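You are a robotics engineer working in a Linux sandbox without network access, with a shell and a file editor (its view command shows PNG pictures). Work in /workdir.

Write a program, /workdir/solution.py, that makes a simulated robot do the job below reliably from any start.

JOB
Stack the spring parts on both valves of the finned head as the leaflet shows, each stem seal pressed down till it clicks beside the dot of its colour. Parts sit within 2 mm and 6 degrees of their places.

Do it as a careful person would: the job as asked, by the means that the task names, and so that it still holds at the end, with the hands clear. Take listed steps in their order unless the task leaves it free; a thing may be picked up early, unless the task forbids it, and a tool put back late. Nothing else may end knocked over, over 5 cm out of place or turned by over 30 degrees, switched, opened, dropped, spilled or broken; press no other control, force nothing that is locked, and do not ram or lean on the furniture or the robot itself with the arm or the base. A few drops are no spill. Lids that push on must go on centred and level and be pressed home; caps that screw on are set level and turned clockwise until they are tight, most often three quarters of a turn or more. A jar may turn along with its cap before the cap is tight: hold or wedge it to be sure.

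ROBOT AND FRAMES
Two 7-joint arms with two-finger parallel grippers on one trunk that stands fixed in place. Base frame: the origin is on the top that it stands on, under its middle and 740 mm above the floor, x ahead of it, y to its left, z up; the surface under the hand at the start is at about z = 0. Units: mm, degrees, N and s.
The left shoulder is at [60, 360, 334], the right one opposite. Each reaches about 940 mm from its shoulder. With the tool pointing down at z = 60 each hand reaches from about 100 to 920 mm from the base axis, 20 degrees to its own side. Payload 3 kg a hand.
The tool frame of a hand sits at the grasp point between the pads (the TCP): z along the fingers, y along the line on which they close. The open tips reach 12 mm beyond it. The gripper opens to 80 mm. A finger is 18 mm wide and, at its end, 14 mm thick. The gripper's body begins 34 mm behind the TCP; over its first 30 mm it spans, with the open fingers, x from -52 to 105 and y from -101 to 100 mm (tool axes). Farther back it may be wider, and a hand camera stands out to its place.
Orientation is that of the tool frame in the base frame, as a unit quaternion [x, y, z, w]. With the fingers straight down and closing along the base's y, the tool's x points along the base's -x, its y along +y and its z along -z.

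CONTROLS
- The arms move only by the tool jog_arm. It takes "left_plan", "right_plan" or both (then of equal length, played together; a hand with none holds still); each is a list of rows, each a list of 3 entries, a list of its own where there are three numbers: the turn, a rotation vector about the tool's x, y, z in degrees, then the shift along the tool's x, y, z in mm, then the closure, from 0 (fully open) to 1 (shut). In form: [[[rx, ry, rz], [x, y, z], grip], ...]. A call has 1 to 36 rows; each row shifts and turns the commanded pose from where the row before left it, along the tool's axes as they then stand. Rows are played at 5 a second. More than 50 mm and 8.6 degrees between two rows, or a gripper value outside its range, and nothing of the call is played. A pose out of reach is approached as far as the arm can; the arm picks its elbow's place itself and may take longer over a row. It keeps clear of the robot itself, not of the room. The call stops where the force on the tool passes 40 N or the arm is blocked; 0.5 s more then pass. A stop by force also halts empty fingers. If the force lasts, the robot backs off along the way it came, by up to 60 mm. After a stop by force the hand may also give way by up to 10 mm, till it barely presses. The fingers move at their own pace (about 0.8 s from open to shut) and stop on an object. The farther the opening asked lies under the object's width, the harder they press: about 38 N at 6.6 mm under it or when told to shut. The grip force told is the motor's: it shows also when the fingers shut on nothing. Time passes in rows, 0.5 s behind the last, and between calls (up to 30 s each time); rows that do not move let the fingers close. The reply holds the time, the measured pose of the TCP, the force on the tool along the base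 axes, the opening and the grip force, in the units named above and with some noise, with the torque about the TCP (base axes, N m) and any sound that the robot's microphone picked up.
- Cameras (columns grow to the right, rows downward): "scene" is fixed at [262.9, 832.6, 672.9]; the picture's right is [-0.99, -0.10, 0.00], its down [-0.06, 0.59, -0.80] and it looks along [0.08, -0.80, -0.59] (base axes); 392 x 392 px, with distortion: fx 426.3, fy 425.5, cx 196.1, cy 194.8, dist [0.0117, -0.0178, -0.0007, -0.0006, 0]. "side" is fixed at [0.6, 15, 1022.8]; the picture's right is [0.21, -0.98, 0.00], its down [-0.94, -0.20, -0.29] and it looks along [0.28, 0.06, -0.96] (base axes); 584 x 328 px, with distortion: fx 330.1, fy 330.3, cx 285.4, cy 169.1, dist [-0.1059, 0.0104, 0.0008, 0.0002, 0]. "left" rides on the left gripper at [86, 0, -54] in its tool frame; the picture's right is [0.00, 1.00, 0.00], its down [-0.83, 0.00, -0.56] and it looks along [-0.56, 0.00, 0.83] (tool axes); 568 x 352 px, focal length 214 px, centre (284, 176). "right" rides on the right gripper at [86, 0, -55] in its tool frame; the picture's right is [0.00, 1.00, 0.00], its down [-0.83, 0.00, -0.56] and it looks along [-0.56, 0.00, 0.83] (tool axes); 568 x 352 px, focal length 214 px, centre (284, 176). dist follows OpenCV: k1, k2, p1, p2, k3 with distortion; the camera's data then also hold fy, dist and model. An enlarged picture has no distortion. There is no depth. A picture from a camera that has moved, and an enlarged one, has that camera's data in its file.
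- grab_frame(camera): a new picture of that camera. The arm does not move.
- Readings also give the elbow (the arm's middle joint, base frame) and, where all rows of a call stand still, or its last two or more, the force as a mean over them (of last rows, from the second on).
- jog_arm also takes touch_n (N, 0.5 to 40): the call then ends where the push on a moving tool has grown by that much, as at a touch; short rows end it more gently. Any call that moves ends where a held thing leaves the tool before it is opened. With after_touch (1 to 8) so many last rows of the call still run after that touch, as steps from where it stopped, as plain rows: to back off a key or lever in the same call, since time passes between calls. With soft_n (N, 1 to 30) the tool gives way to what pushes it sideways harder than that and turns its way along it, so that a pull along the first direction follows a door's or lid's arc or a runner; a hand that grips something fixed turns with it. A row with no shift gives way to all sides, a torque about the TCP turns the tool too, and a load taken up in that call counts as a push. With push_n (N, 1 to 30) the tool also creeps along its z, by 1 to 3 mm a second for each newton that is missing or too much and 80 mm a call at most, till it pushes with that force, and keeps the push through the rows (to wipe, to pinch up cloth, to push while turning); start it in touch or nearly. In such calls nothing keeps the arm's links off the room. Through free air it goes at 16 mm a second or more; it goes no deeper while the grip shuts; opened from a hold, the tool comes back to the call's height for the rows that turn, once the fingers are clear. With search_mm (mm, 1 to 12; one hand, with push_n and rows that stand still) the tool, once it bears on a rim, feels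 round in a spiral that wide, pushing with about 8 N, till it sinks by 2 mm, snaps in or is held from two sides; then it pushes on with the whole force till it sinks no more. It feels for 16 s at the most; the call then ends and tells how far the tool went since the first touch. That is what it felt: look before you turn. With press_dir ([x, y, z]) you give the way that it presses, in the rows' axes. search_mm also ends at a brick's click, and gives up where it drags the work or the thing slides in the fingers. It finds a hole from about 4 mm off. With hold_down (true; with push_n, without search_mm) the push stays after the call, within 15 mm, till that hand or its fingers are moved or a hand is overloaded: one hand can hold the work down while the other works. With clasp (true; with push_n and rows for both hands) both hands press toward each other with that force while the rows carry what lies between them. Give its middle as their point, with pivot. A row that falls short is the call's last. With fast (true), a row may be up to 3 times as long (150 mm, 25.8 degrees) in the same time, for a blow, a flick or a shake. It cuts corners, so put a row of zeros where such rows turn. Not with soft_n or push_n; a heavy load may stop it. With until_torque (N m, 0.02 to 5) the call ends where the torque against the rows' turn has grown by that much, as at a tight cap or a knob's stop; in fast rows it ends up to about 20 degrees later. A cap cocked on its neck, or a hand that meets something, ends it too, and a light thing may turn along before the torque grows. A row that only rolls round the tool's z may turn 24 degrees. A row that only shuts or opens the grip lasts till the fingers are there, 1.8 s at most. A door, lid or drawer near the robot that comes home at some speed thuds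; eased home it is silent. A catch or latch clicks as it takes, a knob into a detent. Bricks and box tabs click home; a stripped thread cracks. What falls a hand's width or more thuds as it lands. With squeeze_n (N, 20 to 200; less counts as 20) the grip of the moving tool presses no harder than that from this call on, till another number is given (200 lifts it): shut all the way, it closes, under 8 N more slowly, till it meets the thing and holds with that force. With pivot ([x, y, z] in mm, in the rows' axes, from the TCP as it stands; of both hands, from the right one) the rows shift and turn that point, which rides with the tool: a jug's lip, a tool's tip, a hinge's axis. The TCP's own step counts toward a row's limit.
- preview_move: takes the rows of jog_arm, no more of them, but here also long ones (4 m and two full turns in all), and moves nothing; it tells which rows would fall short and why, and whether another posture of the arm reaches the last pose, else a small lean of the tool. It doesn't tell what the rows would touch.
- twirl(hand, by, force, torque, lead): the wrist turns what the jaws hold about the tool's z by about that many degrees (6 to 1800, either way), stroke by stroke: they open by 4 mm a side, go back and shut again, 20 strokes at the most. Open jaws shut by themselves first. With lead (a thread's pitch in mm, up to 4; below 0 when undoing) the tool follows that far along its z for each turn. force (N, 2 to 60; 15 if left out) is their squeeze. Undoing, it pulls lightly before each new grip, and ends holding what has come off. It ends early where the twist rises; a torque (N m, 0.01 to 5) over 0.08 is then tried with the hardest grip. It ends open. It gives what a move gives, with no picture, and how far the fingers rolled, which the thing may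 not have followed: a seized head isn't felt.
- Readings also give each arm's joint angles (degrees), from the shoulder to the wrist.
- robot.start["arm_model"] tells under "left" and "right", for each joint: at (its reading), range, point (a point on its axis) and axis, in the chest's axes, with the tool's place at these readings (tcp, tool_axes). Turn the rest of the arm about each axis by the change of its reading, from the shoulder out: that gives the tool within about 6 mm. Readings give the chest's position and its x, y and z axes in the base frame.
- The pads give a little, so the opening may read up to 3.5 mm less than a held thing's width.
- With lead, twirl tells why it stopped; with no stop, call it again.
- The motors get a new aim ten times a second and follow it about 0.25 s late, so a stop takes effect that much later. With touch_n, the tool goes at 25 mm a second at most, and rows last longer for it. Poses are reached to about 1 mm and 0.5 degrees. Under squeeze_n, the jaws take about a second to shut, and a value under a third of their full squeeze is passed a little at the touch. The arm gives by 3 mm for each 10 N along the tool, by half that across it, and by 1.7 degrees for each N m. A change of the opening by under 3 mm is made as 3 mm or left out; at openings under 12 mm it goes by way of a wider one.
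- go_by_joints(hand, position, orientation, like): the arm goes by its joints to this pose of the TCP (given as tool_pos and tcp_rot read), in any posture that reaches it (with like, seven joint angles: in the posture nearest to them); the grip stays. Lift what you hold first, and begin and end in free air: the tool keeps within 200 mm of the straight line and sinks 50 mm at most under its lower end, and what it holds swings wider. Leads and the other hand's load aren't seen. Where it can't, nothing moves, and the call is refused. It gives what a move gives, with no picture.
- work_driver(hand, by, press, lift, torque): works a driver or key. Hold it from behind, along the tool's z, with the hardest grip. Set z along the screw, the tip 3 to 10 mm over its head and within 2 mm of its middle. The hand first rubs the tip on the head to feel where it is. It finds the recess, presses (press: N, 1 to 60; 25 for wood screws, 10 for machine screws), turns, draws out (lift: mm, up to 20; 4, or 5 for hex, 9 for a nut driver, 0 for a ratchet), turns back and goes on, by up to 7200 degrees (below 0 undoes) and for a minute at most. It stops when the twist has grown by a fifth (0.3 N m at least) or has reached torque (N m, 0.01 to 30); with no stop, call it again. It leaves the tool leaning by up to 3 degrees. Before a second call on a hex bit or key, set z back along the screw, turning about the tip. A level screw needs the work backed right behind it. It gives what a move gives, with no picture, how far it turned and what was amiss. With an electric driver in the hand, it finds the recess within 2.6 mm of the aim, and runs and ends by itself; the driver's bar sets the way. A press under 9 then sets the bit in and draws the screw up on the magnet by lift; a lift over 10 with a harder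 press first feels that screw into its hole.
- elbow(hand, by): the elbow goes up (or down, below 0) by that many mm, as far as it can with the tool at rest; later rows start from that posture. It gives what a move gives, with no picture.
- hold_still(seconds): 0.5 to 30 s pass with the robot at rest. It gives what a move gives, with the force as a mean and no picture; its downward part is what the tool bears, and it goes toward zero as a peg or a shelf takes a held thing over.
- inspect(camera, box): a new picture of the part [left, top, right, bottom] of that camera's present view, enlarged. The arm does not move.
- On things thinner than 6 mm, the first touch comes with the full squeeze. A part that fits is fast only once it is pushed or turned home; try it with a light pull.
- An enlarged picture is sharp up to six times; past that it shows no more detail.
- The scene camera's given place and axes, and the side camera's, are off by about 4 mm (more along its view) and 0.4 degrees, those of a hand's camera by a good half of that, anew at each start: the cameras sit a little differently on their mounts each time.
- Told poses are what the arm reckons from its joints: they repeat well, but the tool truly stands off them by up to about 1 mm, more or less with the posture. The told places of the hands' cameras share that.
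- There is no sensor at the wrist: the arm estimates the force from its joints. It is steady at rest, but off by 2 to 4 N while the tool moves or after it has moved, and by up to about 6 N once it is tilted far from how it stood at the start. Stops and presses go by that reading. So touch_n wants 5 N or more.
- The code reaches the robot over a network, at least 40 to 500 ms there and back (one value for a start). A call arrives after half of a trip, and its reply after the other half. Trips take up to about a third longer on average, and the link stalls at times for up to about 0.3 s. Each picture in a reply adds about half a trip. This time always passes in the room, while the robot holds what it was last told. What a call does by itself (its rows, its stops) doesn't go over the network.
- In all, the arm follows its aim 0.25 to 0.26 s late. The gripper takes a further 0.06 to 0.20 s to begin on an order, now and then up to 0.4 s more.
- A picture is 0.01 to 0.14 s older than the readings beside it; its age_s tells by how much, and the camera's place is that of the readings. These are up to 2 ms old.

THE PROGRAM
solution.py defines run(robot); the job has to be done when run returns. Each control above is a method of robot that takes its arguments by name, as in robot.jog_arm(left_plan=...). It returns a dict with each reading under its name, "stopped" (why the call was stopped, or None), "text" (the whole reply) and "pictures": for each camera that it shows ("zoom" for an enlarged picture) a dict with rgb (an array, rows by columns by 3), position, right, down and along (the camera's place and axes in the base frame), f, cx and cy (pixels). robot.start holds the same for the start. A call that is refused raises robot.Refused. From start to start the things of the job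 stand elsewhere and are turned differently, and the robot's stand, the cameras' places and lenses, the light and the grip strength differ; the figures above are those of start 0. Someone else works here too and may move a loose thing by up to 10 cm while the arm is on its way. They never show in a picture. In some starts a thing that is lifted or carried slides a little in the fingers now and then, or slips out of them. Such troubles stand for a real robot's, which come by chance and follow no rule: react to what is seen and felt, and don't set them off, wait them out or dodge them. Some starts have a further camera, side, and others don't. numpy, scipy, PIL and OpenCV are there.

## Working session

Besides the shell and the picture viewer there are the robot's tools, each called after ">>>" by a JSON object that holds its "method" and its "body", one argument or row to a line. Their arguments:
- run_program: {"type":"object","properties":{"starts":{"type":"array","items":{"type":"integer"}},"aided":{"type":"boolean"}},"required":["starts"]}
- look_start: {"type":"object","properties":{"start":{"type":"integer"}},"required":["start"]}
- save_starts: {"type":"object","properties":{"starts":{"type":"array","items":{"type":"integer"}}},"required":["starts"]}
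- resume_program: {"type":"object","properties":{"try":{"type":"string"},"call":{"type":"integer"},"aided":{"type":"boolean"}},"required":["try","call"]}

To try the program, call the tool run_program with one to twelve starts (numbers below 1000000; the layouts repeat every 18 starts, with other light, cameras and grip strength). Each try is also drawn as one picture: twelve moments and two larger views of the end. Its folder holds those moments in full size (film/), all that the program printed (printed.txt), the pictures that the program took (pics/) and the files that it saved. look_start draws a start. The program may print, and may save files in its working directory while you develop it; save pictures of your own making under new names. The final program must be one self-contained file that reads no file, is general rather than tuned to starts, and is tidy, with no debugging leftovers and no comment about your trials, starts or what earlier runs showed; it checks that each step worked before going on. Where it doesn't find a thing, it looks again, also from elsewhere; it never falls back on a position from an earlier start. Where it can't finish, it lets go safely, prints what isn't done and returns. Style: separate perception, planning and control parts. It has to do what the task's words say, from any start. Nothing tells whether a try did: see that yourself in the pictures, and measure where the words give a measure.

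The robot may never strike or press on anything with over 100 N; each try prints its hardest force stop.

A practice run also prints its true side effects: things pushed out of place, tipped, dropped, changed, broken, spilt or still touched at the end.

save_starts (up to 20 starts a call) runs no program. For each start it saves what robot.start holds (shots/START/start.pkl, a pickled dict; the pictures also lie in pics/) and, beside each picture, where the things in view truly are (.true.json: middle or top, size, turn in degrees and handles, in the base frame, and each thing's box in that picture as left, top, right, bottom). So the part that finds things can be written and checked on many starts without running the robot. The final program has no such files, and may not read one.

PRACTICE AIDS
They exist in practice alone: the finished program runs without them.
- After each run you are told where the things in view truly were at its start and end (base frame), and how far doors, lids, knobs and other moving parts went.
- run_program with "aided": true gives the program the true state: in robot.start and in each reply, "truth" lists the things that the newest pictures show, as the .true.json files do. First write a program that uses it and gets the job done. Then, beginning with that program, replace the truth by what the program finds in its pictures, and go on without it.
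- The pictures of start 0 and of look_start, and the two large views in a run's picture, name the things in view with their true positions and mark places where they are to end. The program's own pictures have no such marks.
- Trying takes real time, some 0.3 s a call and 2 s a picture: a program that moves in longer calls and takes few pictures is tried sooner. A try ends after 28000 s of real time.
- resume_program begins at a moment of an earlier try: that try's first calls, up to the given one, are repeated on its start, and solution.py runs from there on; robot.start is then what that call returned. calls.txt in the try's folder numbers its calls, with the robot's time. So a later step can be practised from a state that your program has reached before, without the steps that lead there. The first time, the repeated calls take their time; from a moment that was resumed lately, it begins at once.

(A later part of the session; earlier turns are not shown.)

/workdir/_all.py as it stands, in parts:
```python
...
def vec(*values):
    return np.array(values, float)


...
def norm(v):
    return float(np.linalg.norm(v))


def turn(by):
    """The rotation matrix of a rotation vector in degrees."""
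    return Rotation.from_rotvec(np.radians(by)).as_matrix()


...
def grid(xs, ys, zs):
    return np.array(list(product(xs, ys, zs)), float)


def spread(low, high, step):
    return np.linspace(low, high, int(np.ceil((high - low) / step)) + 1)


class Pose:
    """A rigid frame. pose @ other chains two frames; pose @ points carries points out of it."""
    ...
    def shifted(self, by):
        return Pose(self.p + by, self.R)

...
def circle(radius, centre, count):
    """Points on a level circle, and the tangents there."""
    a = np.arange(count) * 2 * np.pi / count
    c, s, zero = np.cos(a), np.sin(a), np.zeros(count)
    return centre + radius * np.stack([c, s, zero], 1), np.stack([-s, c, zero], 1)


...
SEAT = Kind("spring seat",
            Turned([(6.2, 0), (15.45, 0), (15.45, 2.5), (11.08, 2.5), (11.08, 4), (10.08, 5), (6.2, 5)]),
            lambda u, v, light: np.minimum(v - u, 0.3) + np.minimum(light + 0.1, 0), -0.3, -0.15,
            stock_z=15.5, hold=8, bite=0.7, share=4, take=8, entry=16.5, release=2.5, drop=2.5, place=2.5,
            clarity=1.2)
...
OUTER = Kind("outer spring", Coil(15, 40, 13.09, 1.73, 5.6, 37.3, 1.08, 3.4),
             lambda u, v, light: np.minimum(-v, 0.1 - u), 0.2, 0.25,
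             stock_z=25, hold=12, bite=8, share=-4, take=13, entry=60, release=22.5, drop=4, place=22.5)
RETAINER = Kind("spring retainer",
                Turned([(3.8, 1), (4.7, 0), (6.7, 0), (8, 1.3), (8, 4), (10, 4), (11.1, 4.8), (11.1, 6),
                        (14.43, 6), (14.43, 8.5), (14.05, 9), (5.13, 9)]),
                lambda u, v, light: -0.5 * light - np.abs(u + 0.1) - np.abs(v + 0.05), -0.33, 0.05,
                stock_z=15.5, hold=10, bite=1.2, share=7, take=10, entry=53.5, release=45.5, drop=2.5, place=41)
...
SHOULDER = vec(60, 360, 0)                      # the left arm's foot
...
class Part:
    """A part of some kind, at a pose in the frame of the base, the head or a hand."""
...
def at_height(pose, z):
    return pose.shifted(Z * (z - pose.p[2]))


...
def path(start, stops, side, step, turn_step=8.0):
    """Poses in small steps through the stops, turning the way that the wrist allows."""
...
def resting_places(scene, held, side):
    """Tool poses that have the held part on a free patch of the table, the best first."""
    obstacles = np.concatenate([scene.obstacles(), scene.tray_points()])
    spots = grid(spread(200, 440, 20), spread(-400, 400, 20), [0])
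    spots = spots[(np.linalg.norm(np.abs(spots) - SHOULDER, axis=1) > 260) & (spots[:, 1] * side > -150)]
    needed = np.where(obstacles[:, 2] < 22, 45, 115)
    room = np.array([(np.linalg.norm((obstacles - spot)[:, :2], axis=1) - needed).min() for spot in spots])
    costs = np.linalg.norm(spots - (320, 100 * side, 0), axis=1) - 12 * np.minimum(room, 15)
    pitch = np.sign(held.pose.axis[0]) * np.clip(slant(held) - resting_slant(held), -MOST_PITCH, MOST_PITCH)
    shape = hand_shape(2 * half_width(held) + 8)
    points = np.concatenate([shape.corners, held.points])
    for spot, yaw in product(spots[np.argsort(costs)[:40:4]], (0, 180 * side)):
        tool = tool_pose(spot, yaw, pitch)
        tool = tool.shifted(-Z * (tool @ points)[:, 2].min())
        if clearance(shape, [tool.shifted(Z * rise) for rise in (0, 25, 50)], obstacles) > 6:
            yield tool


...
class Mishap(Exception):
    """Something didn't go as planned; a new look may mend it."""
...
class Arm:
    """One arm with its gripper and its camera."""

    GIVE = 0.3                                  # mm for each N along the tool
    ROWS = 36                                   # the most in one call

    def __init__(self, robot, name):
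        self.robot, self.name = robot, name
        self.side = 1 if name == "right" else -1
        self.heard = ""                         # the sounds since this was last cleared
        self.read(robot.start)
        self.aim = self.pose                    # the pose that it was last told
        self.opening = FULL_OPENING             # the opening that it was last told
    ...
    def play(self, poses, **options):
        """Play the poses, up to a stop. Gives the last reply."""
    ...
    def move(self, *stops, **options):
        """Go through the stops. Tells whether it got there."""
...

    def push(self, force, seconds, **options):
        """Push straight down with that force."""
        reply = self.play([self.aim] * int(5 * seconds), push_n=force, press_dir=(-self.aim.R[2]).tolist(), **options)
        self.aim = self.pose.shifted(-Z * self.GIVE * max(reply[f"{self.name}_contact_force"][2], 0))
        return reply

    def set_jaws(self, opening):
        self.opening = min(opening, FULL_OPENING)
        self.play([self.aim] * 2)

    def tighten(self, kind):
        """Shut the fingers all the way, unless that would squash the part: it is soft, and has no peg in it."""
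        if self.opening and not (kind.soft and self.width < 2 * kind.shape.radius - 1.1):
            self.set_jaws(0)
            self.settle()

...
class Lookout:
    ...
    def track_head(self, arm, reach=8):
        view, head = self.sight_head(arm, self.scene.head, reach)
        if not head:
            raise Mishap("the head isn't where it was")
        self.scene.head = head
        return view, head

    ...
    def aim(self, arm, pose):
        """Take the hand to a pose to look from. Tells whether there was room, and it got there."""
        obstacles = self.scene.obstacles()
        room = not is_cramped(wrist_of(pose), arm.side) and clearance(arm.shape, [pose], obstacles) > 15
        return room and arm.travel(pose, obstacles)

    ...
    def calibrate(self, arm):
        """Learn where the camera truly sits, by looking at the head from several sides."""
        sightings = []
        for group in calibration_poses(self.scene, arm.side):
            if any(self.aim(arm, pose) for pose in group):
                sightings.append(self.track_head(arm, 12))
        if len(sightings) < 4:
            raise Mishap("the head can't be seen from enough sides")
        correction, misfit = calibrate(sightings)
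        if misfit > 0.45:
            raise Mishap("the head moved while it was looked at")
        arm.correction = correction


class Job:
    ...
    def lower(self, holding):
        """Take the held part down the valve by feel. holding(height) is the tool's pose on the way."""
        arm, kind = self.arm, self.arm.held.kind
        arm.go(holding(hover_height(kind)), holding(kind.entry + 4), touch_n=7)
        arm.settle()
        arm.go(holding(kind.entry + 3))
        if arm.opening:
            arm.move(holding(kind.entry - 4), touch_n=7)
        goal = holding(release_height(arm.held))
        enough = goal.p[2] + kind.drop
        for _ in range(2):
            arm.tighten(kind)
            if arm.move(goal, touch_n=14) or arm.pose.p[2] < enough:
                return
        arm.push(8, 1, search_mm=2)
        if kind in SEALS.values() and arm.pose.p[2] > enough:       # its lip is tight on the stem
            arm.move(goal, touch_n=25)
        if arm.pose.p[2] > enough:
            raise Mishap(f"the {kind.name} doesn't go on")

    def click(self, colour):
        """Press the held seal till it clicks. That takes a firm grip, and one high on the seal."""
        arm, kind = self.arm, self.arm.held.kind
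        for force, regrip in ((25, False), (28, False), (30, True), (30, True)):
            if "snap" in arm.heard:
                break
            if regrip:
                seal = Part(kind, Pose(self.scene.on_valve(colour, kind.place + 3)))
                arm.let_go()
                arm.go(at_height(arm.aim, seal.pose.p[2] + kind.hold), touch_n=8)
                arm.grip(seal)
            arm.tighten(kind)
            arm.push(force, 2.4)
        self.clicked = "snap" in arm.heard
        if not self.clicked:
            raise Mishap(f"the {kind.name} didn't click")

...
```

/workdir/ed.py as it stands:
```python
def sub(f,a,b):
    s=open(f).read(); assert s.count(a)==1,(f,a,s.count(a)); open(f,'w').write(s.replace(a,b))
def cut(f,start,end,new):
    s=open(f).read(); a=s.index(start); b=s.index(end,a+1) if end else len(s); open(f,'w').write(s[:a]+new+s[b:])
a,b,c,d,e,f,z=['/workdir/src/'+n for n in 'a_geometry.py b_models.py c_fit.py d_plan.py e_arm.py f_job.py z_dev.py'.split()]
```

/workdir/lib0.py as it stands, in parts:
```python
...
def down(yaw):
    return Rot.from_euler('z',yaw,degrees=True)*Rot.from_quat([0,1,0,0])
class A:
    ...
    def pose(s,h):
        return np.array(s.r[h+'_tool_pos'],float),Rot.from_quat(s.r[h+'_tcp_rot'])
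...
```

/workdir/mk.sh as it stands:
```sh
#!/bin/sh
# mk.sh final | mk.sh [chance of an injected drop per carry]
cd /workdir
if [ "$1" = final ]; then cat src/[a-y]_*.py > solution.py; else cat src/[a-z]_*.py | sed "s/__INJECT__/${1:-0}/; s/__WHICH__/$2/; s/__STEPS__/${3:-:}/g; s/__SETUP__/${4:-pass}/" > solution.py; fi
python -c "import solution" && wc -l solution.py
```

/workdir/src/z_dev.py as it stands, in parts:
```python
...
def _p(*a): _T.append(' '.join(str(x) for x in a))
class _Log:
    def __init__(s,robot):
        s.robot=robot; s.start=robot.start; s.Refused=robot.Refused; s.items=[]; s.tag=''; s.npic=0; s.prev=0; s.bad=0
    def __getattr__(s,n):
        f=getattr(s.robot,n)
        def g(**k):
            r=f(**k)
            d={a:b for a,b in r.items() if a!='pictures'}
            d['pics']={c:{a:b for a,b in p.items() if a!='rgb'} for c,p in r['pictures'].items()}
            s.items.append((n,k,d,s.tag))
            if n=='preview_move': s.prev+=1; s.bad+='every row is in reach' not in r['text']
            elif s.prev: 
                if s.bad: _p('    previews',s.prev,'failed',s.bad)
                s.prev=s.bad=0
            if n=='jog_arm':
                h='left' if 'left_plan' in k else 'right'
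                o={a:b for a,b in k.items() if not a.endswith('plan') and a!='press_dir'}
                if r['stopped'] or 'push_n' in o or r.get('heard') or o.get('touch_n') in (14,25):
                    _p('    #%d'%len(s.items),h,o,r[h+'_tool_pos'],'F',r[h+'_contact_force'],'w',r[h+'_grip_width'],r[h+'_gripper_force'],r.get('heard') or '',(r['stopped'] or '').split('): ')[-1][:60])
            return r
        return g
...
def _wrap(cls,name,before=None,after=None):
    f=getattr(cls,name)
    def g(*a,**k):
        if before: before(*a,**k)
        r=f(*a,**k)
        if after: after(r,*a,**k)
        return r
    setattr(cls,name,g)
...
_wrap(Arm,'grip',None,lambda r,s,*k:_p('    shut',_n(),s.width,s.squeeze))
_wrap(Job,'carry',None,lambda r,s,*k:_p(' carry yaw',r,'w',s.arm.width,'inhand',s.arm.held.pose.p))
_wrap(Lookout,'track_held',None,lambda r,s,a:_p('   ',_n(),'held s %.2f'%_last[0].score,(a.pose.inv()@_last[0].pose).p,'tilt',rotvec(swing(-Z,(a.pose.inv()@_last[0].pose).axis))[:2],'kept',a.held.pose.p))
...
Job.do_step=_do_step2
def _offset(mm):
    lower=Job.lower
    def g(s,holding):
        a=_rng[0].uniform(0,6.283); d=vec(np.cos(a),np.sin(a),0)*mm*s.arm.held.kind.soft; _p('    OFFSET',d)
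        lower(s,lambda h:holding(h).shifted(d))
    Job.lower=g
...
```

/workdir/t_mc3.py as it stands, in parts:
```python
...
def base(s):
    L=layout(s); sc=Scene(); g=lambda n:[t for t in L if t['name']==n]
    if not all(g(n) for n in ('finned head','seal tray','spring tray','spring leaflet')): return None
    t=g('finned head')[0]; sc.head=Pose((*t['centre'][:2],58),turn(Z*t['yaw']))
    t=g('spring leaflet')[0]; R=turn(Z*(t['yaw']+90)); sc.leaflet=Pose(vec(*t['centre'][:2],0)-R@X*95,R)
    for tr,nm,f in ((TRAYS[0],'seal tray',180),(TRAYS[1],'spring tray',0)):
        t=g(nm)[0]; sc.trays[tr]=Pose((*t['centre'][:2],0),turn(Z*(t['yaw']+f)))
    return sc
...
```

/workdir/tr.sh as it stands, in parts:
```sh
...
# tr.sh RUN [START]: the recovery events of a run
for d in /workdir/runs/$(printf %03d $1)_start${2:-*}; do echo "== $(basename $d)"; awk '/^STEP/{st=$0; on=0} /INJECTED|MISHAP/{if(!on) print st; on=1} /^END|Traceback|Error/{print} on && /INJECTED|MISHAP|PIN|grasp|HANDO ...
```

```bash
cd /workdir && cat src/c_fit.py | sed -n '/^def locate/,/^class Map/p' | head -230
```

```text
def locate(shape, guesses, view, reach, doubt, tries=4):
    """The best fit of the model near any of the guesses."""
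    rough = sorted(zip(slide(shape, guesses, view, reach, doubt), guesses), key=lambda pair: -pair[0].score)
    poses = [refine(shape, fit.pose, [view], guess, doubt) for fit, guess in rough[:tries]]
    return best_of([Fit(pose, agreement(shape, pose, view)) for pose in poses], 1)[0]


def triangulate(shape, guesses, views, reach, sharpness):
    """For each guess, the fit where its matches in two views meet."""
    eyes = np.array([view.camera.p for view in views])
    fits = []
    for pair in zip(*[slide(shape, guesses, view, reach, leeway(1, 1), sharpness) for view in views]):
        rays = unit(np.array([fit.pose.p for fit in pair]) - eyes)
        lengths = np.linalg.lstsq(rays.T * (1, -1), eyes[1] - eyes[0], rcond=None)[0]
        ends = eyes + rays * lengths[:, None]
        score = np.mean([fit.score for fit in pair]) / (1 + (norm(ends[1] - ends[0]) * sharpness / 6) ** 2)
        fits.append(Fit(Pose(ends.mean(0), pair[0].pose.R), score))
    return fits


def attitudes(shape):
    """Orientations all round, close enough together that one of them looks like the thing."""
    return [turn(Z * direction) @ turn(Y * tilt) @ turn(Z * spin)
            for tilt in range(0, 91 if shape.reversible else 181, 15)
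            for direction in np.linspace(0, 360, 1 + int(24 * np.sin(np.radians(tilt))), endpoint=False)
            for spin in shape.spins[::6]]


def pin_down(shape, spot, views, has_room):
    """The best fit, in two views, of a part that lies near the spot in any attitude, where there is room for it."""
    def possible(fit):
        return Fit(fit.pose, fit.score * has_room(fit.pose.p))

    fits = map(possible, triangulate(shape, [Pose(spot, R) for R in attitudes(shape)], views, 18, 1.3))
    for count, angle, reach, sharpness in ((14, 7, 3, 1.8), (6, 4, 2, 2.5), (4, 2, 2, 2.5)):
        turns = [turn(vec(x, y, 0) * angle) for x, y in product((0, -1, 1), repeat=2)]
        variants = [[Pose(fit.pose.p, fit.pose.R @ R) for R in turns] for fit in best_of(fits, count)]
        fits = [best_of(triangulate(shape, guesses, views, reach, sharpness), 1)[0] for guesses in variants]
    starts = [fit for rough in best_of(fits, 3)
              for fit in best_of(triangulate(shape, spun(shape, rough.pose), views, 6, 2.5), 2)]
    pose = max((refine(shape, fit.pose, views, fit.pose, leeway(2, 6)) for fit in starts),
               key=lambda pose: agreement(shape, pose, *views))
    return possible(right_side_up(shape, pose, views))


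def right_side_up(shape, pose, views):
    """The fit at the pose, or turned over. A plain face fits either side, so it counts which explains more."""
    if not shape.reversible:
        over = pose.flipped().shifted(pose.axis * shape.wall.sum())
        pose = max(pose, refine(shape, over, views, over, leeway(2, 6)),
                   key=lambda pose: sum(np.sum(support(shape, pose, view) - 0.2) for view in views))
    return Fit(pose, agreement(shape, pose, *views))


def spun(shape, pose):
    """The pose, turned about its own axis in all the ways in which the shape looks different."""
    return [pose.turned(pose.axis * spin) for spin in shape.spins]


def tint_of(kind, pose, view):
    """How well the colour on the model's visible faces suits the kind."""
    points = pose @ kind.shape.skin(pose.inv() @ view.camera.p)
    uv = view.project(points)
    keep = view.shows(uv) & ~hidden(points, view.camera.p, [(kind.shape, pose)] + view.screens)
    return float(np.percentile(kind.tint(*sample(view.colours, uv[keep]).T), 60)) if keep.any() else -np.inf


def recognised(kind, fit, views, least_score, least_tint):
    """The fit's pose, or None if its edges or its colour don't suit a part of this kind."""
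    tint = max(tint_of(kind, fit.pose, view) for view in views)
    return fit.pose if fit.score > least_score * kind.clarity and tint > least_tint else None


def settled(shape, pose):
    """The pose, but right end up if both ends are alike, and level if it is nearly so."""
    if shape.reversible and pose.lean > 90:
        pose = pose.flipped()
    level = Z * np.sign(pose.axis[2])
    return Pose(pose.p, swing(pose.axis, level) @ pose.R) if angle_between(pose.axis, level) < 5 else pose


class Map:
```

View /workdir/runs/062_start233/film.png

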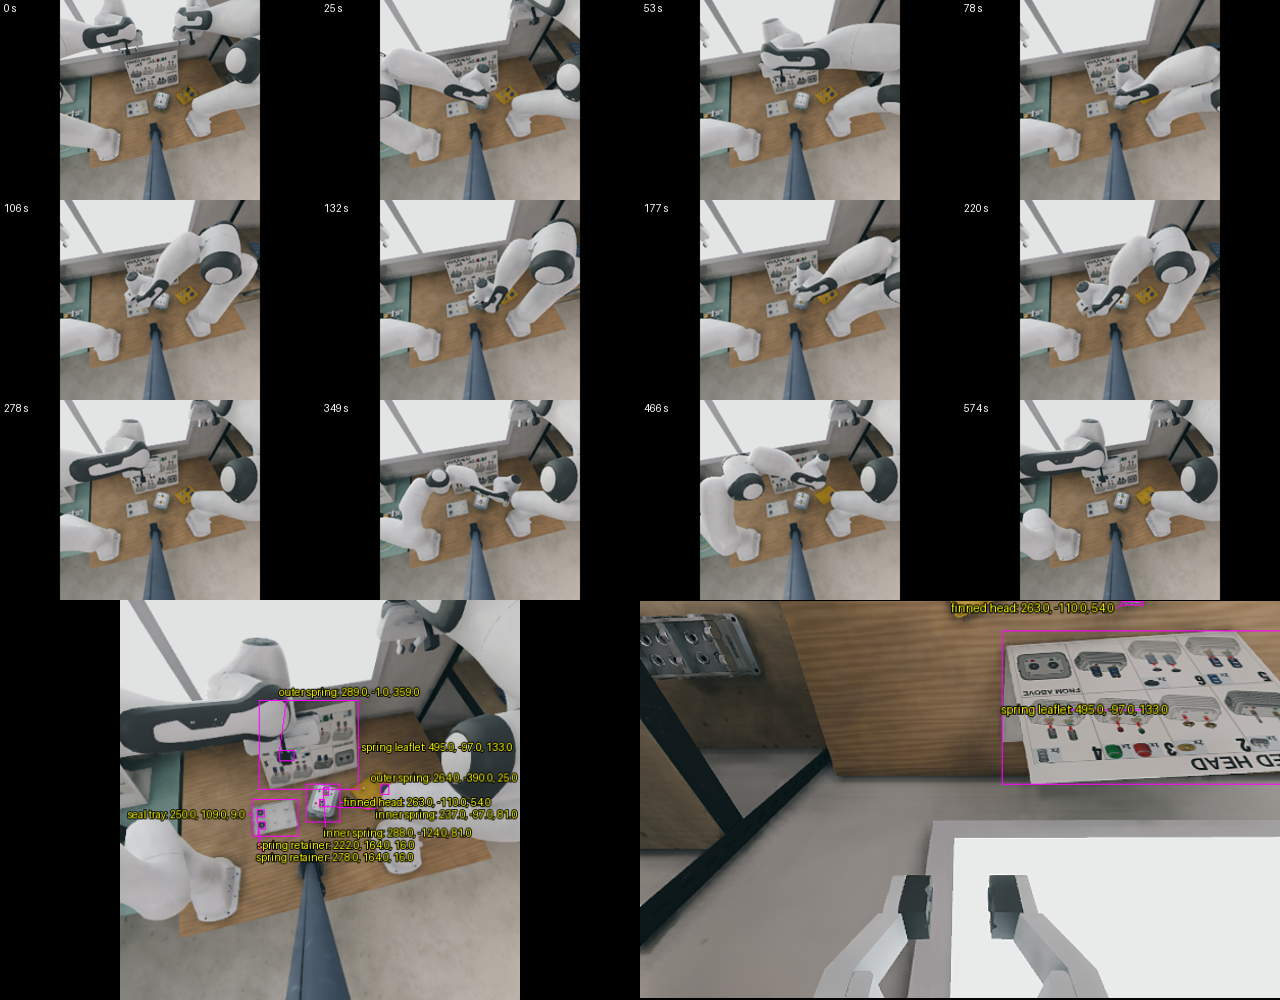

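```bash
cd /workdir && cat > t_rest.py <<'EOF'
from dev import *
import t_mc3,time
def full(s):
    sc=None
    for ss in range(s,1040):
        if ss%18==s and (ss<18 or ss>=1000):
            try: sc=t_mc3.base(ss)
            except Exception: sc=None
            if sc: break
    if not sc: return None
    for tr,P in sc.trays.items():
        for j,(slot,ks) in enumerate(tr.slots):
            kk=ks[j%len(ks)]; sc.loose.append(Part(kk,Pose(P@(slot+Z*kk.stock_z))))
    return sc
H={'askew':Part(OUTER,Pose((0,0,0),turn(X*90))),'up':Part(RETAINER,Pose((0,0,10),turn(X*180))),'tilt':Part(SEAT,Pose((0,0,8),turn(Y*150)))}
if __name__=='__main__':
  for s in range(18):
    sc=full(s)
    if not sc: print(s,'none'); continue
    row=[]
    for side in (1,-1):
        for n,h in H.items():
            t=time.time(); r=list(resting_places(sc,h,side)); row.append('%d%s'%(len(r),tuple(r[0].p[:2].round().astype(int).tolist()) if r and n=='askew' else ''))
    print(s,*row,round(time.time()-t,1))
EOF
python t_rest.py; grep -n "def fit_head" -A22 src/c_fit.py; grep -n "^def calibrate" -A32 src/c_fit.py;  grep -n "^def slide" -A30 src/c_fit.py
```

```text
0 none
1 none
2 16(440, 300) 18 19 10(440, -400) 10 8 0.1
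3 20(380, 260) 20 20 11(200, 60) 11 8 0.1
4 none
5 20(440, 260) 20 20 12(320, -400) 12 11 0.1
6 20(380, 260) 20 20 6(440, -400) 6 5 0.1
7 20(440, 180) 20 20 3(200, 60) 3 3 0.1
8 17(420, 320) 19 20 16(420, -360) 16 16 0.1
9 none
10 20(380, 260) 20 20 13(360, -400) 13 12 0.1
11 13(340, 360) 15 17 16(440, -340) 16 18 0.1
12 20(420, 160) 20 20 12(440, 140) 12 12 0.1
13 none
14 10(340, 400) 10 14 19(440, -320) 19 19 0.1
15 20(420, 280) 20 20 6(200, 120) 6 3 0.1
16 16(380, 360) 16 15 12(440, -400) 12 8 0.1
17 20(360, 240) 20 20 1(340, 40) 1 0 0.1
420:def fit_head(view, guess, reach, height_doubt):
421-    guesses = [guess.turned(Z * angle) for angle in np.arange(-0.6 * reach, 0.6 * reach + 0.1, 1.5)]
422-    fit = locate(HEAD, guesses, view, reach, leeway((20, 20, height_doubt), 0.01), tries=2)
423-    return fit.pose if fit.score > 0.45 else None
424-
425-
426-def tray_guesses(tray, parts):
427-    """Poses of the tray that have parts on pegs of their kinds; first those that have the most."""
428-    seats = [(part.pose.p * (1, 1, 0), slot) for part in parts for slot, kinds in tray.slots
429-             if part.kind in kinds and part.pose.lean < 5]
430-    guesses = []
431-    for (a, slot_a), (b, slot_b) in combinations(seats, 2):
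432-        if norm(a - b) > 40 and abs(norm(a - b) - norm(slot_a - slot_b)) < 3:
433-            frame = turn(Z * (bearing(b - a) - bearing(slot_b - slot_a)))
434-            guesses.append(Pose((a + b - frame @ (slot_a + slot_b)) / 2, frame))
435-    return sorted(guesses, key=lambda pose: sum(min(norm(pose @ slot - place), 5) for place, slot in seats))
436-
437-
438-def calibrate(sightings):
439-    """Where a hand's camera truly sits, from sightings (view, head) of the head standing still.
440-
441-    Gives the correction to the told camera pose, and how far in mm the sightings still disagree.
442-    """
438:def calibrate(sightings):
439-    """Where a hand's camera truly sits, from sightings (view, head) of the head standing still.
440-
441-    Gives the correction to the told camera pose, and how far in mm the sightings still disagree.
442-    """
443-    dots = np.array(list(DOTS.values()))
444-    seen = [(view, view.project(head @ dots), view.scale(head.p)) for view, head in sightings]
445-
446-    def misfits(x):
447-        correction, head = Pose(x[:3], turn(x[3:6])), Pose((x[6], x[7], DECK_Z), turn(Z * x[8]))
448-        gaps = []
449-        for view, uv, scale in seen:
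450-            q = (view.told @ correction).inv() @ (head @ dots)
451-            gaps.append((view.centre + view.f * q[:, :2] / q[:, 2:] - uv).ravel() / scale)
452-        return np.concatenate(gaps)
453-
454-    head = sightings[-1][1]
455-    start = vec(0, 0, 0, 0, 0, 0, head.p[0], head.p[1], bearing(head.R[:, 0]))
456-    x = least_squares(lambda x: np.concatenate([misfits(x) / 0.12, x[:3] / 2.5, x[3:6] / 0.25]), start).x
457-    return Pose(x[:3], turn(x[3:6])), float(np.sqrt(np.mean(misfits(x) ** 2)))
458-
222:def slide(shape, guesses, view, reach, doubt, sharpness=2.5):
223-    """For each guess, the best fit within reach mm in the picture, blurred to that many pixels per mm."""
224-    scale = view.scale(guesses[0].p)
225-    shrink = min(1.0, sharpness / scale)
226-    margin = int(reach * scale * shrink) + 1
227-    field = cv2.resize(view.edge_field, None, fx=shrink, fy=shrink, interpolation=cv2.INTER_AREA)
228-    field = np.pad(cv2.GaussianBlur(field, (0, 0), 0.7), [(margin, margin + 2)] * 2 + [(0, 0)])
229-    fits = []
230-    for guess in guesses:
231-        _, uv, normals = visible_edges(shape, guess, view)
232-        if len(uv) < 25:
233-            fits.append(Fit(guess, 0.0))
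234-            continue
235-        cells = np.rint((uv + 0.5) * shrink - 0.5).astype(int)
236-        (left, top), (right, bottom) = cells.min(0), cells.max(0) + 1
237-        pattern = np.zeros((bottom - top, right - left, 2), np.float32)
238-        np.add.at(pattern, (cells[:, 1] - top, cells[:, 0] - left), doubled(normals) / len(uv))
239-        scores = cv2.matchTemplate(field[top:bottom + 2 * margin, left:right + 2 * margin], pattern, cv2.TM_CCORR)
240-        _, score, _, best = cv2.minMaxLoc(scores)
241-        pull, play = view.pull(np.tile(guess.p, (2, 1)), np.eye(2)), doubt[:3, :3]
242-        shift = play @ pull.T @ np.linalg.solve(pull @ play @ pull.T, (vec(*best) - margin) / shrink)
243-        fits.append(Fit(guess.shifted(shift), score))
244-    return fits
245-
246-
247-def locate(shape, guesses, view, reach, doubt, tries=4):
248-    """The best fit of the model near any of the guesses."""
249-    rough = sorted(zip(slide(shape, guesses, view, reach, doubt), guesses), key=lambda pair: -pair[0].score)
250-    poses = [refine(shape, fit.pose, [view], guess, doubt) for fit, guess in rough[:tries]]
251-    return best_of([Fit(pose, agreement(shape, pose, view)) for pose in poses], 1)[0]
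252-
```

```bash
cd /workdir && python - <<'EOF'
from ed import *
# calibration
sub(f,"sightings.append(self.track_head(arm, 12))","sightings.append(self.track_head(arm, 20))")
sub(f,"if misfit > 0.45:","if misfit > 0.7:")
# resting places
sub(d,'''    spots = grid(spread(200, 440, 20), spread(-400, 400, 20), [0])
    spots = spots[(np.linalg.norm(np.abs(spots) - SHOULDER, axis=1) > 260) & (spots[:, 1] * side > -150)]
''','''    spots = grid(spread(200, 460, 20), spread(-420, 420, 20), [0])
    spots = spots[(np.linalg.norm(np.abs(spots) - SHOULDER, axis=1) > 260) & (spots[:, 1] * side > -290)]
''')
sub(d,'''product(spots[np.argsort(costs)[:40:4]], (0, 180 * side)):''','''product(spots[np.argsort(costs)[:150:4]], side * vec(0, 180, 90)):''')
# bounded pressing
cut(e,'''    def push(self''','''    def set_jaws''','''    def press(self, force):
        """Press down, a little deeper each time, till something clicks or it takes that force. Then ease off."""
        for _ in range(11):
            reply = self.play([self.aim.shifted(-2 * Z)])
            if self.stopped or "snap" in self.heard or reply[f"{self.name}_contact_force"][2] > force:
                break
        self.play([at_height(self.aim, self.pose.p[2])])

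    def feel_round(self, goal):
        """The held part has caught on an edge: try round about where it goes down. Gives the goal under that spot."""
        level = self.pose.p[2]
        for radius, count in ((0.9, 6), (1.8, 9)):
            for aside in circle(radius, 0, count)[0]:
                over = at_height(goal.shifted(aside), level + 2)
                self.play([at_height(self.aim, level + 2), over])
                self.play(path(over, [over.shifted(-7.5 * Z)], self.side, 1.5), touch_n=10)
                if self.pose.p[2] < level - 2.2:
                    return goal.shifted(aside)
        raise Mishap(f"the {self.held.kind.name} is caught on an edge")

''')
sub(e,'''    GIVE = 0.3                                  # mm for each N along the tool
''','')
cut(f,'''        enough = goal.p[2] + kind.drop''','''    def click(''','''        for attempt in range(4):
            if attempt > 1:
                goal = arm.feel_round(goal)
            arm.tighten(kind)
            if arm.move(goal, touch_n=14) or arm.pose.p[2] < goal.p[2] + kind.drop:
                return
        raise Mishap(f"the {kind.name} doesn't go on")

''')
sub(f,'''for force, regrip in ((25, False), (28, False), (30, True), (30, True)):''','''for force, regrip in ((29, False), (31, True), (33, True)):''')
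sub(f,"arm.push(force, 2.4)","arm.press(force)")
sub(z,"or o.get('touch_n') in (14,25):","or o.get('touch_n') in (14,10) or _pressing[0]:")
sub(z,"class _Log:","_pressing=[0]\nclass _Log:")
sub(z,"_wrap(Job,'carry',None","_wrap(Arm,'press',lambda s,f:_pressing.__setitem__(0,1),lambda r,s,f:_pressing.__setitem__(0,0))\n_wrap(Job,'carry',None")
sub(z,"*mm*s.arm.held.kind.soft;","*(mm if s.arm.held.kind.soft else other);")
sub(z,"def _offset(mm):","def _offset(mm,other=0):")
EOF
grep -n "GIVE\|\.push(" src/*.py; ./mk.sh 0 "" "0:4" "_offset(0.7,1.2)"; python t_rest.py
```

```text
2114 solution.py
0 none
1 none
2 45(440, 300) 45 45 30(440, -400) 28 27 0.3
3 63(380, 260) 64 58 38(380, 260) 38 30 0.3
4 none
5 54(440, 260) 56 53 48(320, -400) 48 36 0.3
6 68(380, 260) 68 66 50(460, -380) 50 40 0.3
7 76(440, 180) 78 80 33(440, 180) 35 38 0.3
8 48(420, 320) 48 50 47(420, -360) 47 50 0.3
9 none
10 62(380, 260) 61 57 54(360, -400) 54 38 0.3
11 45(340, 360) 47 40 49(460, -300) 48 47 0.3
12 88(420, 160) 88 79 55(440, 140) 56 51 0.3
13 none
14 44(320, 420) 44 34 59(460, -260) 61 59 0.3
15 57(420, 280) 58 54 25(460, -420) 27 22 0.3
16 37(380, 360) 41 39 40(460, -380) 42 27 0.3
17 62(360, 240) 64 61 32(360, 240) 33 25 0.3
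```

>>> {"method": "run_program", "body": {
  "starts": [225,207,226,16]
}}

```text
start 225: the program ran to its end; ended at 408 s after 356 calls; force stops 1, the hardest at 40 N; side effects: none; picture: runs/063_start225/film.png
truly, at the start (base frame, mm): finned head middle [171.0, -98.0, 54.0], turned -166.0 degrees; spring seat middle [222.0, 55.0, 16.0], turned -90.0 degrees; inner spring middle [225.0, -312.0, 23.0], turned -101.0 degrees; outer spring middle [212.0, -381.0, 25.0], turned -101.0 degrees; spring retainer middle [222.0, 165.0, 16.0], turned -90.0 degrees; spring seat middle [278.0, 55.0, 16.0], turned -90.0 degrees; inner spring middle [280.0, -323.0, 23.0], turned -101.0 degrees; outer spring middle [267.0, -392.0, 25.0], turned -101.0 degrees; spring retainer middle [278.0, 165.0, 16.0], turned -90.0 degrees; green stem seal middle [222.0, 110.0, 11.0], turned -90.0 degrees; red stem seal middle [278.0, 110.0, 11.0], turned -90.0 degrees; spring leaflet middle [541.0, -98.0, 133.0], turned -86.0 degrees; spring tray middle [246.0, -352.0, 8.0], turned -101.0 degrees; seal tray middle [250.0, 110.0, 9.0], turned -90.0 degrees
truly, at the end (base frame, mm): finned head middle [170.0, -100.0, 54.0], turned -167.0 degrees; spring seat middle [141.0, -107.0, 61.0], turned -121.0 degrees; inner spring middle [225.0, -312.0, 23.0], turned -101.0 degrees; outer spring middle [212.0, -381.0, 25.0], turned -101.0 degrees; spring retainer middle [222.0, 165.0, 16.0], turned -90.0 degrees; spring seat middle [198.0, -94.0, 61.0], turned -76.0 degrees; inner spring middle [280.0, -323.0, 23.0], turned -101.0 degrees; outer spring middle [267.0, -392.0, 25.0], turned -101.0 degrees; spring retainer middle [278.0, 165.0, 16.0], turned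 -90.0 degrees; green stem seal middle [198.0, -93.0, 71.0], turned -94.0 degrees; red stem seal middle [142.0, -107.0, 71.0], turned 161.0 degrees; seal tray middle [250.0, 110.0, 9.0], turned -90.0 degrees; spring leaflet middle [541.0, -98.0, 133.0], turned -86.0 degrees
Looking again: the red stem seal slipped out of the fingers
Giving up: test slice done. Not done: inner spring by the red dot, inner spring by the green dot, outer spring by the red dot, outer spring by the green dot, spring retainer by the red dot, spring retainer by the green dot

start 207: the program ran to its end; ended at 262 s after 249 calls; force stops 2, the hardest at 42 N; side effects: none; picture: runs/063_start207/film.png
truly, at the start (base frame, mm): finned head middle [171.0, -98.0, 54.0], turned -166.0 degrees; spring seat middle [222.0, 55.0, 16.0], turned -90.0 degrees; inner spring middle [225.0, -312.0, 23.0], turned -101.0 degrees; outer spring middle [212.0, -381.0, 25.0], turned -101.0 degrees; spring retainer middle [222.0, 165.0, 16.0], turned -90.0 degrees; spring seat middle [278.0, 55.0, 16.0], turned -90.0 degrees; inner spring middle [280.0, -323.0, 23.0], turned -101.0 degrees; outer spring middle [267.0, -392.0, 25.0], turned -101.0 degrees; spring retainer middle [278.0, 165.0, 16.0], turned -90.0 degrees; green stem seal middle [222.0, 110.0, 11.0], turned -90.0 degrees; red stem seal middle [278.0, 110.0, 11.0], turned -90.0 degrees; spring leaflet middle [541.0, -98.0, 133.0], turned -86.0 degrees; spring tray middle [246.0, -352.0, 8.0], turned -101.0 degrees; seal tray middle [250.0, 110.0, 9.0], turned -90.0 degrees
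truly, at the end (base frame, mm): finned head middle [171.0, -99.0, 54.0], turned -166.0 degrees; spring seat middle [143.0, -106.0, 61.0], turned 90.0 degrees; inner spring middle [225.0, -312.0, 23.0], turned -101.0 degrees; outer spring middle [212.0, -381.0, 25.0], turned -101.0 degrees; spring retainer middle [222.0, 165.0, 16.0], turned -90.0 degrees; spring seat middle [199.0, -92.0, 61.0], turned -76.0 degrees; inner spring middle [280.0, -323.0, 23.0], turned -101.0 degrees; outer spring middle [267.0, -392.0, 25.0], turned -101.0 degrees; spring retainer middle [278.0, 165.0, 16.0], turned -90.0 degrees; green stem seal middle [199.0, -92.0, 71.0], turned -90.0 degrees; red stem seal middle [142.0, -106.0, 71.0], turned -90.0 degrees; seal tray middle [250.0, 110.0, 9.0], turned -90.0 degrees; spring leaflet middle [541.0, -98.0, 133.0], turned -86.0 degrees
Giving up: test slice done. Not done: inner spring by the red dot, inner spring by the green dot, outer spring by the red dot, outer spring by the green dot, spring retainer by the red dot, spring retainer by the green dot

start 226: the program ran to its end; ended at 303 s after 243 calls; force stops 0; side effects: none; picture: runs/063_start226/film.png
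truly, at the start (base frame, mm): finned head middle [306.0, -11.0, 54.0], turned 73.0 degrees; spring seat middle [222.0, 155.0, 16.0], turned -90.0 degrees; inner spring middle [221.0, -211.0, 23.0], turned -80.0 degrees; outer spring middle [233.0, -280.0, 25.0], turned -80.0 degrees; spring retainer middle [222.0, 265.0, 16.0], turned -90.0 degrees; spring seat middle [278.0, 155.0, 16.0], turned -90.0 degrees; inner spring middle [276.0, -201.0, 23.0], turned -80.0 degrees; outer spring middle [288.0, -270.0, 25.0], turned -80.0 degrees; spring retainer middle [278.0, 265.0, 16.0], turned -90.0 degrees; green stem seal middle [222.0, 210.0, 11.0], turned -90.0 degrees; red stem seal middle [278.0, 210.0, 11.0], turned -90.0 degrees; spring leaflet middle [528.0, -74.0, 133.0], turned -81.0 degrees; seal tray middle [250.0, 210.0, 9.0], turned -90.0 degrees; spring tray middle [255.0, -240.0, 8.0], turned -80.0 degrees
truly, at the end (base frame, mm): finned head middle [305.0, -12.0, 54.0], turned 73.0 degrees; spring seat middle [297.0, -39.0, 61.0], turned -15.0 degrees; inner spring middle [221.0, -211.0, 23.0], turned -80.0 degrees; outer spring middle [233.0, -280.0, 25.0], turned -80.0 degrees; spring retainer middle [222.0, 265.0, 16.0], turned -90.0 degrees; spring seat middle [314.0, 16.0, 61.0], turned -31.0 degrees; inner spring middle [276.0, -201.0, 23.0], turned -80.0 degrees; outer spring middle [288.0, -270.0, 25.0], turned -80.0 degrees; spring retainer middle [278.0, 265.0, 16.0], turned -90.0 degrees; green stem seal middle [297.0, -39.0, 71.0], turned -90.0 degrees; red stem seal middle [314.0, 16.0, 71.0], turned -90.0 degrees; spring leaflet middle [528.0, -74.0, 133.0], turned -81.0 degrees; seal tray middle [250.0, 210.0, 9.0], turned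 -90.0 degrees; spring tray middle [255.0, -240.0, 8.0], turned -80.0 degrees
Looking again: the head moved while it was looked at
Giving up: test slice done. Not done: inner spring by the red dot, inner spring by the green dot, outer spring by the red dot, outer spring by the green dot, spring retainer by the red dot, spring retainer by the green dot

start 16: the program ran to its end; ended at 323 s after 270 calls; force stops 0; side effects: none; picture: runs/063_start16/film.png
truly, at the start (base frame, mm): finned head middle [335.0, -38.0, 54.0], turned -170.0 degrees; spring seat middle [278.0, 148.0, 16.0], turned -80.0 degrees; inner spring middle [275.0, -236.0, 23.0], turned -69.0 degrees; outer spring middle [300.0, -301.0, 25.0], turned -69.0 degrees; spring retainer middle [258.0, 256.0, 16.0], turned -80.0 degrees; spring seat middle [333.0, 158.0, 16.0], turned -80.0 degrees; inner spring middle [327.0, -215.0, 23.0], turned -69.0 degrees; outer spring middle [352.0, -280.0, 25.0], turned -69.0 degrees; spring retainer middle [313.0, 266.0, 16.0], turned -80.0 degrees; green stem seal middle [268.0, 202.0, 11.0], turned -80.0 degrees; red stem seal middle [323.0, 212.0, 11.0], turned -80.0 degrees; spring leaflet middle [572.0, 51.0, 133.0], turned -89.0 degrees; spring tray middle [313.0, -258.0, 8.0], turned -69.0 degrees; seal tray middle [296.0, 207.0, 9.0], turned -80.0 degrees
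truly, at the end (base frame, mm): finned head middle [335.0, -37.0, 54.0], turned -170.0 degrees; spring seat middle [306.0, -43.0, 61.0], turned -79.0 degrees; inner spring middle [275.0, -236.0, 23.0], turned -69.0 degrees; outer spring middle [300.0, -301.0, 25.0], turned -69.0 degrees; spring retainer middle [258.0, 257.0, 16.0], turned -79.0 degrees; spring seat middle [363.0, -32.0, 61.0], turned -77.0 degrees; inner spring middle [327.0, -215.0, 23.0], turned -69.0 degrees; outer spring middle [352.0, -280.0, 25.0], turned -69.0 degrees; spring retainer middle [313.0, 267.0, 16.0], turned -79.0 degrees; green stem seal middle [363.0, -32.0, 71.0], turned -112.0 degrees; red stem seal middle [306.0, -42.0, 71.0], turned -79.0 degrees; spring leaflet middle [572.0, 51.0, 133.0], turned -89.0 degrees; seal tray middle [296.0, 208.0, 9.0], turned -79.0 degrees; spring tray middle [313.0, -258.0, 8.0], turned -69.0 degrees
Looking again: the green stem seal slipped out of the fingers
Giving up: test slice done. Not done: inner spring by the red dot, inner spring by the green dot, outer spring by the red dot, outer spring by the green dot, spring retainer by the red dot, spring retainer by the green dot
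```

```bash
cd /workdir && for s in 225 207 226; do echo == $s; grep "touch_n\|OFFSET\|MISHAP\|{}" runs/063_start$s/trace.txt | sed 's/the force on the tool//; s/changed by as much.*/T/; s/right //; s/passed its limit at/LIMIT/; s/(the readings//' | cut -c1-120; done; sed -n '1,/ grasp/p' runs/063_start226/trace.txt | grep -v "fit \|tray" | cut -c1-150 | head -20
```

```text
== 225
    OFFSET [-1.2   0.01  0.  ]
    #116 {'touch_n': 14} [142.1, -105.2, 74.9] F [4.6, -0.8, 1.2] w 29.0 34.1  
    OFFSET [ 0.44 -1.12  0.  ]
    #142 {'touch_n': 14} [197.8, -91.4, 74.5] F [-2.1, 2.8, -0.6] w 29.7 33.9  
!! MISHAP #165 the red stem seal slipped out of the fingers
    OFFSET [-0.6   0.36  0.  ]
    #270 left {'touch_n': 14} [142.9, -107.0, 79.6] F [1.1, 0.3, 0.9] w 14.3 33.8   T
    #271 left {} [142.9, -107.1, 79.5] F [0.6, 2.2, 6.1] w 14.3 33.4  
    #272 left {} [142.9, -107.1, 79.4] F [2.1, 2.6, 11.2] w 14.3 34.4  
    #273 left {} [142.9, -107.2, 79.3] F [1.5, 5.0, 16.8] w 14.3 34.0  
    #274 left {} [143.0, -107.2, 79.2] F [1.3, 7.1, 22.2] w 14.3 34.6  
    #275 left {} [143.1, -107.0, 78.3] F [0.4, 8.7, 26.6] w 14.3 33.9 snap 
    #276 left {} [143.1, -106.9, 78.4] F [2.3, -2.9, -0.1] w 14.3 33.8  
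    OFFSET [0.54 0.45 0.  ]
    #322 {'touch_n': 14} [198.6, -89.9, 113.3] F [-0.9, 0.0, 0.6] w 14.3 30.3   T
    #323 {'touch_n': 14} [198.6, -90.1, 112.5] F [-0.9, -0.4, 0.3] w 14.3 30.4   T
    #325 {'touch_n': 10} [199.7, -91.0, 112.9] F [-1.1, -0.5, 0.8] w 14.3 30.5   T
    #327 {'touch_n': 10} [200.0, -89.5, 113.1] F [-0.3, -0.8, 0.9] w 14.3 31.3   T
    #329 {'touch_n': 10} [197.7, -89.8, 112.1] F [-0.6, -0.6, 1.5] w 14.3 29.9   T
    #331 {'touch_n': 10} [197.9, -90.0, 111.9] F [-1.1, -0.1, -1.0] w 14.3 30.2   T
    #333 {'touch_n': 10} [197.9, -90.3, 111.2] F [-2.4, -0.2, -0.6] w 14.3 31.2   T
    #335 {'touch_n': 10} [199.3, -91.4, 112.7] F [-0.2, -0.9, -0.8] w 14.3 30.4   T
    #337 {'touch_n': 10} [200.2, -90.9, 113.0] F [0.2, 0.6, 0.0] w 14.3 30.6   T
    #339 {'touch_n': 10} [200.3, -89.3, 113.4] F [-1.0, -0.6, 1.3] w 14.3 31.0   T
    #341 {'touch_n': 10} [199.5, -88.3, 113.4] F [-0.9, -0.9, 1.5] w 14.3 30.9   T
    #343 {'touch_n': 10} [197.8, -89.5, 112.5] F [0.1, -0.3, -0.3] w 14.3 30.2   T
    #345 {'touch_n': 10} [197.3, -90.0, 108.1] F [-0.2, -3.5, 3.6] w 14.3 31.2  
    #346 {'touch_n': 14} [197.5, -90.2, 79.4] F [0.6, -5.2, 2.3] w 14.1 30.7  
    #347 {} [197.2, -90.1, 78.3] F [0.4, 1.1, -5.6] w 14.1 30.1 snap  LIMIT 40 N 
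    #348 {} [197.2, -90.1, 78.3] F [-0.5, 0.9, -6.1] w 14.1 30.6  
!! MISHAP #353 test slice done
== 207
    OFFSET [-0.52  1.08  0.  ]
    #138 {'touch_n': 14} [143.3, -105.2, 75.2] F [3.8, -0.4, 1.2] w 29.1 30.5  
    OFFSET [0.22 1.18 0.  ]
    #164 {'touch_n': 14} [199.9, -88.7, 81.8] F [0.4, -1.2, 0.3] w 29.8 30.9   T
    #165 {'touch_n': 14} [199.7, -89.0, 80.3] F [-0.5, -3.1, 3.0] w 29.8 30.9   T
    #167 {'touch_n': 10} [199.9, -89.4, 80.4] F [-0.6, -3.0, 0.9] w 29.8 31.0   T
    #169 {'touch_n': 10} [200.0, -89.5, 80.3] F [-0.5, -2.6, 1.3] w 29.8 30.5   T
    #171 {'touch_n': 10} [199.4, -88.0, 81.1] F [0.6, 0.1, 0.4] w 29.8 30.7   T
    #173 {'touch_n': 10} [198.8, -90.4, 74.9] F [4.1, -4.2, 2.8] w 29.8 30.9  
    #174 {'touch_n': 14} [198.8, -90.4, 74.9] F [4.2, -4.2, 2.6] w 29.8 30.7  
    OFFSET [-0.56 -0.42  0.  ]
    #202 {'touch_n': 14} [142.7, -105.2, 80.7] F [1.3, 0.3, 2.0] w 14.2 31.0   T
    #203 {} [142.8, -105.0, 80.6] F [-0.6, -0.8, 8.9] w 14.2 30.6  
    #204 {} [143.0, -105.0, 80.5] F [-2.1, -2.3, 16.9] w 14.2 30.3  
    #205 {} [143.0, -104.9, 80.3] F [-1.1, -4.1, 24.3] w 14.2 30.8  
    #206 {} [143.0, -105.1, 78.9] F [-4.6, -4.5, 28.1] w 14.2 31.2 snap 
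    #207 {} [143.0, -105.1, 78.9] F [-0.5, -1.0, 7.5] w 14.2 31.2  
    OFFSET [-0.65 -0.27  0.  ]
    #235 {'touch_n': 14} [198.2, -90.4, 84.5] F [3.0, -0.8, -0.5] w 14.2 31.0   T
    #236 {} [198.5, -90.5, 82.4] F [2.6, -0.7, -0.3] w 14.2 31.0  
    #237 {} [198.3, -90.5, 80.3] F [1.6, -1.3, 0.0] w 14.2 31.4  
    #238 {} [198.3, -90.2, 79.8] F [-3.8, -9.6, 20.1] w 14.2 31.1  
    #239 {} [197.8, -90.9, 78.5] F [2.2, 0.3, -9.3] w 14.2 30.8 snap  LIMIT 42 N 
    #240 {} [197.7, -90.9, 78.5] F [0.0, -0.9, -8.8] w 14.2 31.3  
    #241 {} [197.7, -90.6, 78.5] F [0.3, -1.1, -0.5] w 17.2 0.0   LIMIT 40 N 
!! MISHAP #245 test slice done
== 226
!! MISHAP #33 the head moved while it was looked at
    OFFSET [-0.89  0.81  0.  ]
    #141 {'touch_n': 14} [314.0, 16.2, 75.9] F [0.6, -1.4, -0.5] w 29.8 37.2  
    OFFSET [-0.13 -1.19  0.  ]
    #167 {'touch_n': 14} [296.4, -40.2, 75.5] F [0.8, 1.5, 0.1] w 29.0 37.3  
    OFFSET [ 0.18 -0.68  0.  ]
    #195 {'touch_n': 14} [314.4, 16.1, 80.0] F [-2.2, 1.5, 5.0] w 14.1 33.3  
    #196 {} [314.5, 16.1, 79.9] F [-3.0, 2.4, 8.4] w 14.1 33.8  
    #197 {} [314.5, 16.1, 79.8] F [-4.4, -2.1, 14.5] w 14.1 33.8  
    #198 {} [314.5, 16.1, 79.8] F [-5.8, -1.2, 19.1] w 14.1 33.4  
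    #199 {} [314.6, 16.1, 78.9] F [-6.7, -2.9, 22.9] w 14.0 33.3  
    #200 {} [314.2, 16.0, 78.3] F [-7.4, -6.7, 27.6] w 14.0 33.0 snap 
    #201 {} [314.2, 15.9, 78.3] F [-2.6, 5.0, 1.1] w 14.0 33.3  
    OFFSET [-0.09 -0.69  0.  ]
    #229 {'touch_n': 14} [297.5, -39.9, 81.0] F [1.0, 1.7, 3.4] w 14.0 33.3  
    #230 {} [297.5, -39.9, 81.0] F [0.6, 0.5, 7.3] w 14.0 33.2  
    #231 {} [297.5, -39.8, 80.9] F [-0.9, -0.9, 13.2] w 14.0 33.9  
    #232 {} [297.6, -39.6, 80.8] F [-1.9, -2.3, 19.7] w 14.0 34.2  
    #233 {} [297.5, -39.8, 79.7] F [-2.7, -4.1, 22.7] w 14.0 33.4 snap 
    #234 {} [297.4, -39.9, 79.7] F [1.9, 3.2, -0.7] w 14.0 33.7  
!! MISHAP #239 test slice done
STEP spring seat red #2 t [2.8]
 survey left #8
   #13 head OK s 0.84 [309.41 -12.32  54.42] 73.16 px 2.7
   #17 head OK s 0.89 [310.67 -12.8   55.13] 73.18 px 2.4
   #21 head OK s 0.87 [299.23 -10.51  54.69] 73.18 px 2.4
   #25 head OK s 0.90 [299.65  -9.53  54.38] 73.13 px 2.6
   #29 head OK s 0.86 [302.54 -16.01  55.05] 73.20 px 2.5
   #33 head OK s 0.48 [306.92  -8.18  56.54] 65.52 px 2.5
   calibration [ 0.98 -0.15 -6.51] [ 0.41  0.16 -0.35] 1.13
!! MISHAP #33 the head moved while it was looked at
 survey left #36
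   #41 head OK s 0.84 [309.26 -12.52  54.64] 73.17 px 2.7
   #45 head OK s 0.88 [310.42 -12.75  54.86] 73.22 px 2.5
   #49 head OK s 0.88 [299.05 -10.62  54.96] 73.19 px 2.4
   #53 head OK s 0.89 [299.35  -9.79  54.67] 73.13 px 2.6
   #57 head OK s 0.88 [302.54 -15.93  55.07] 73.27 px 2.5
   #61 head OK s 0.47 [308.43 -10.81  55.92] 69.64 px 2.5
   calibration [ 1.67 -1.21 -5.72] [ 0.28 -0.04 -0.12] 0.51
 survey right #75
   #80 head OK s 0.89 [305.83 -10.78  57.4 ] 73.31 px 2.7
```

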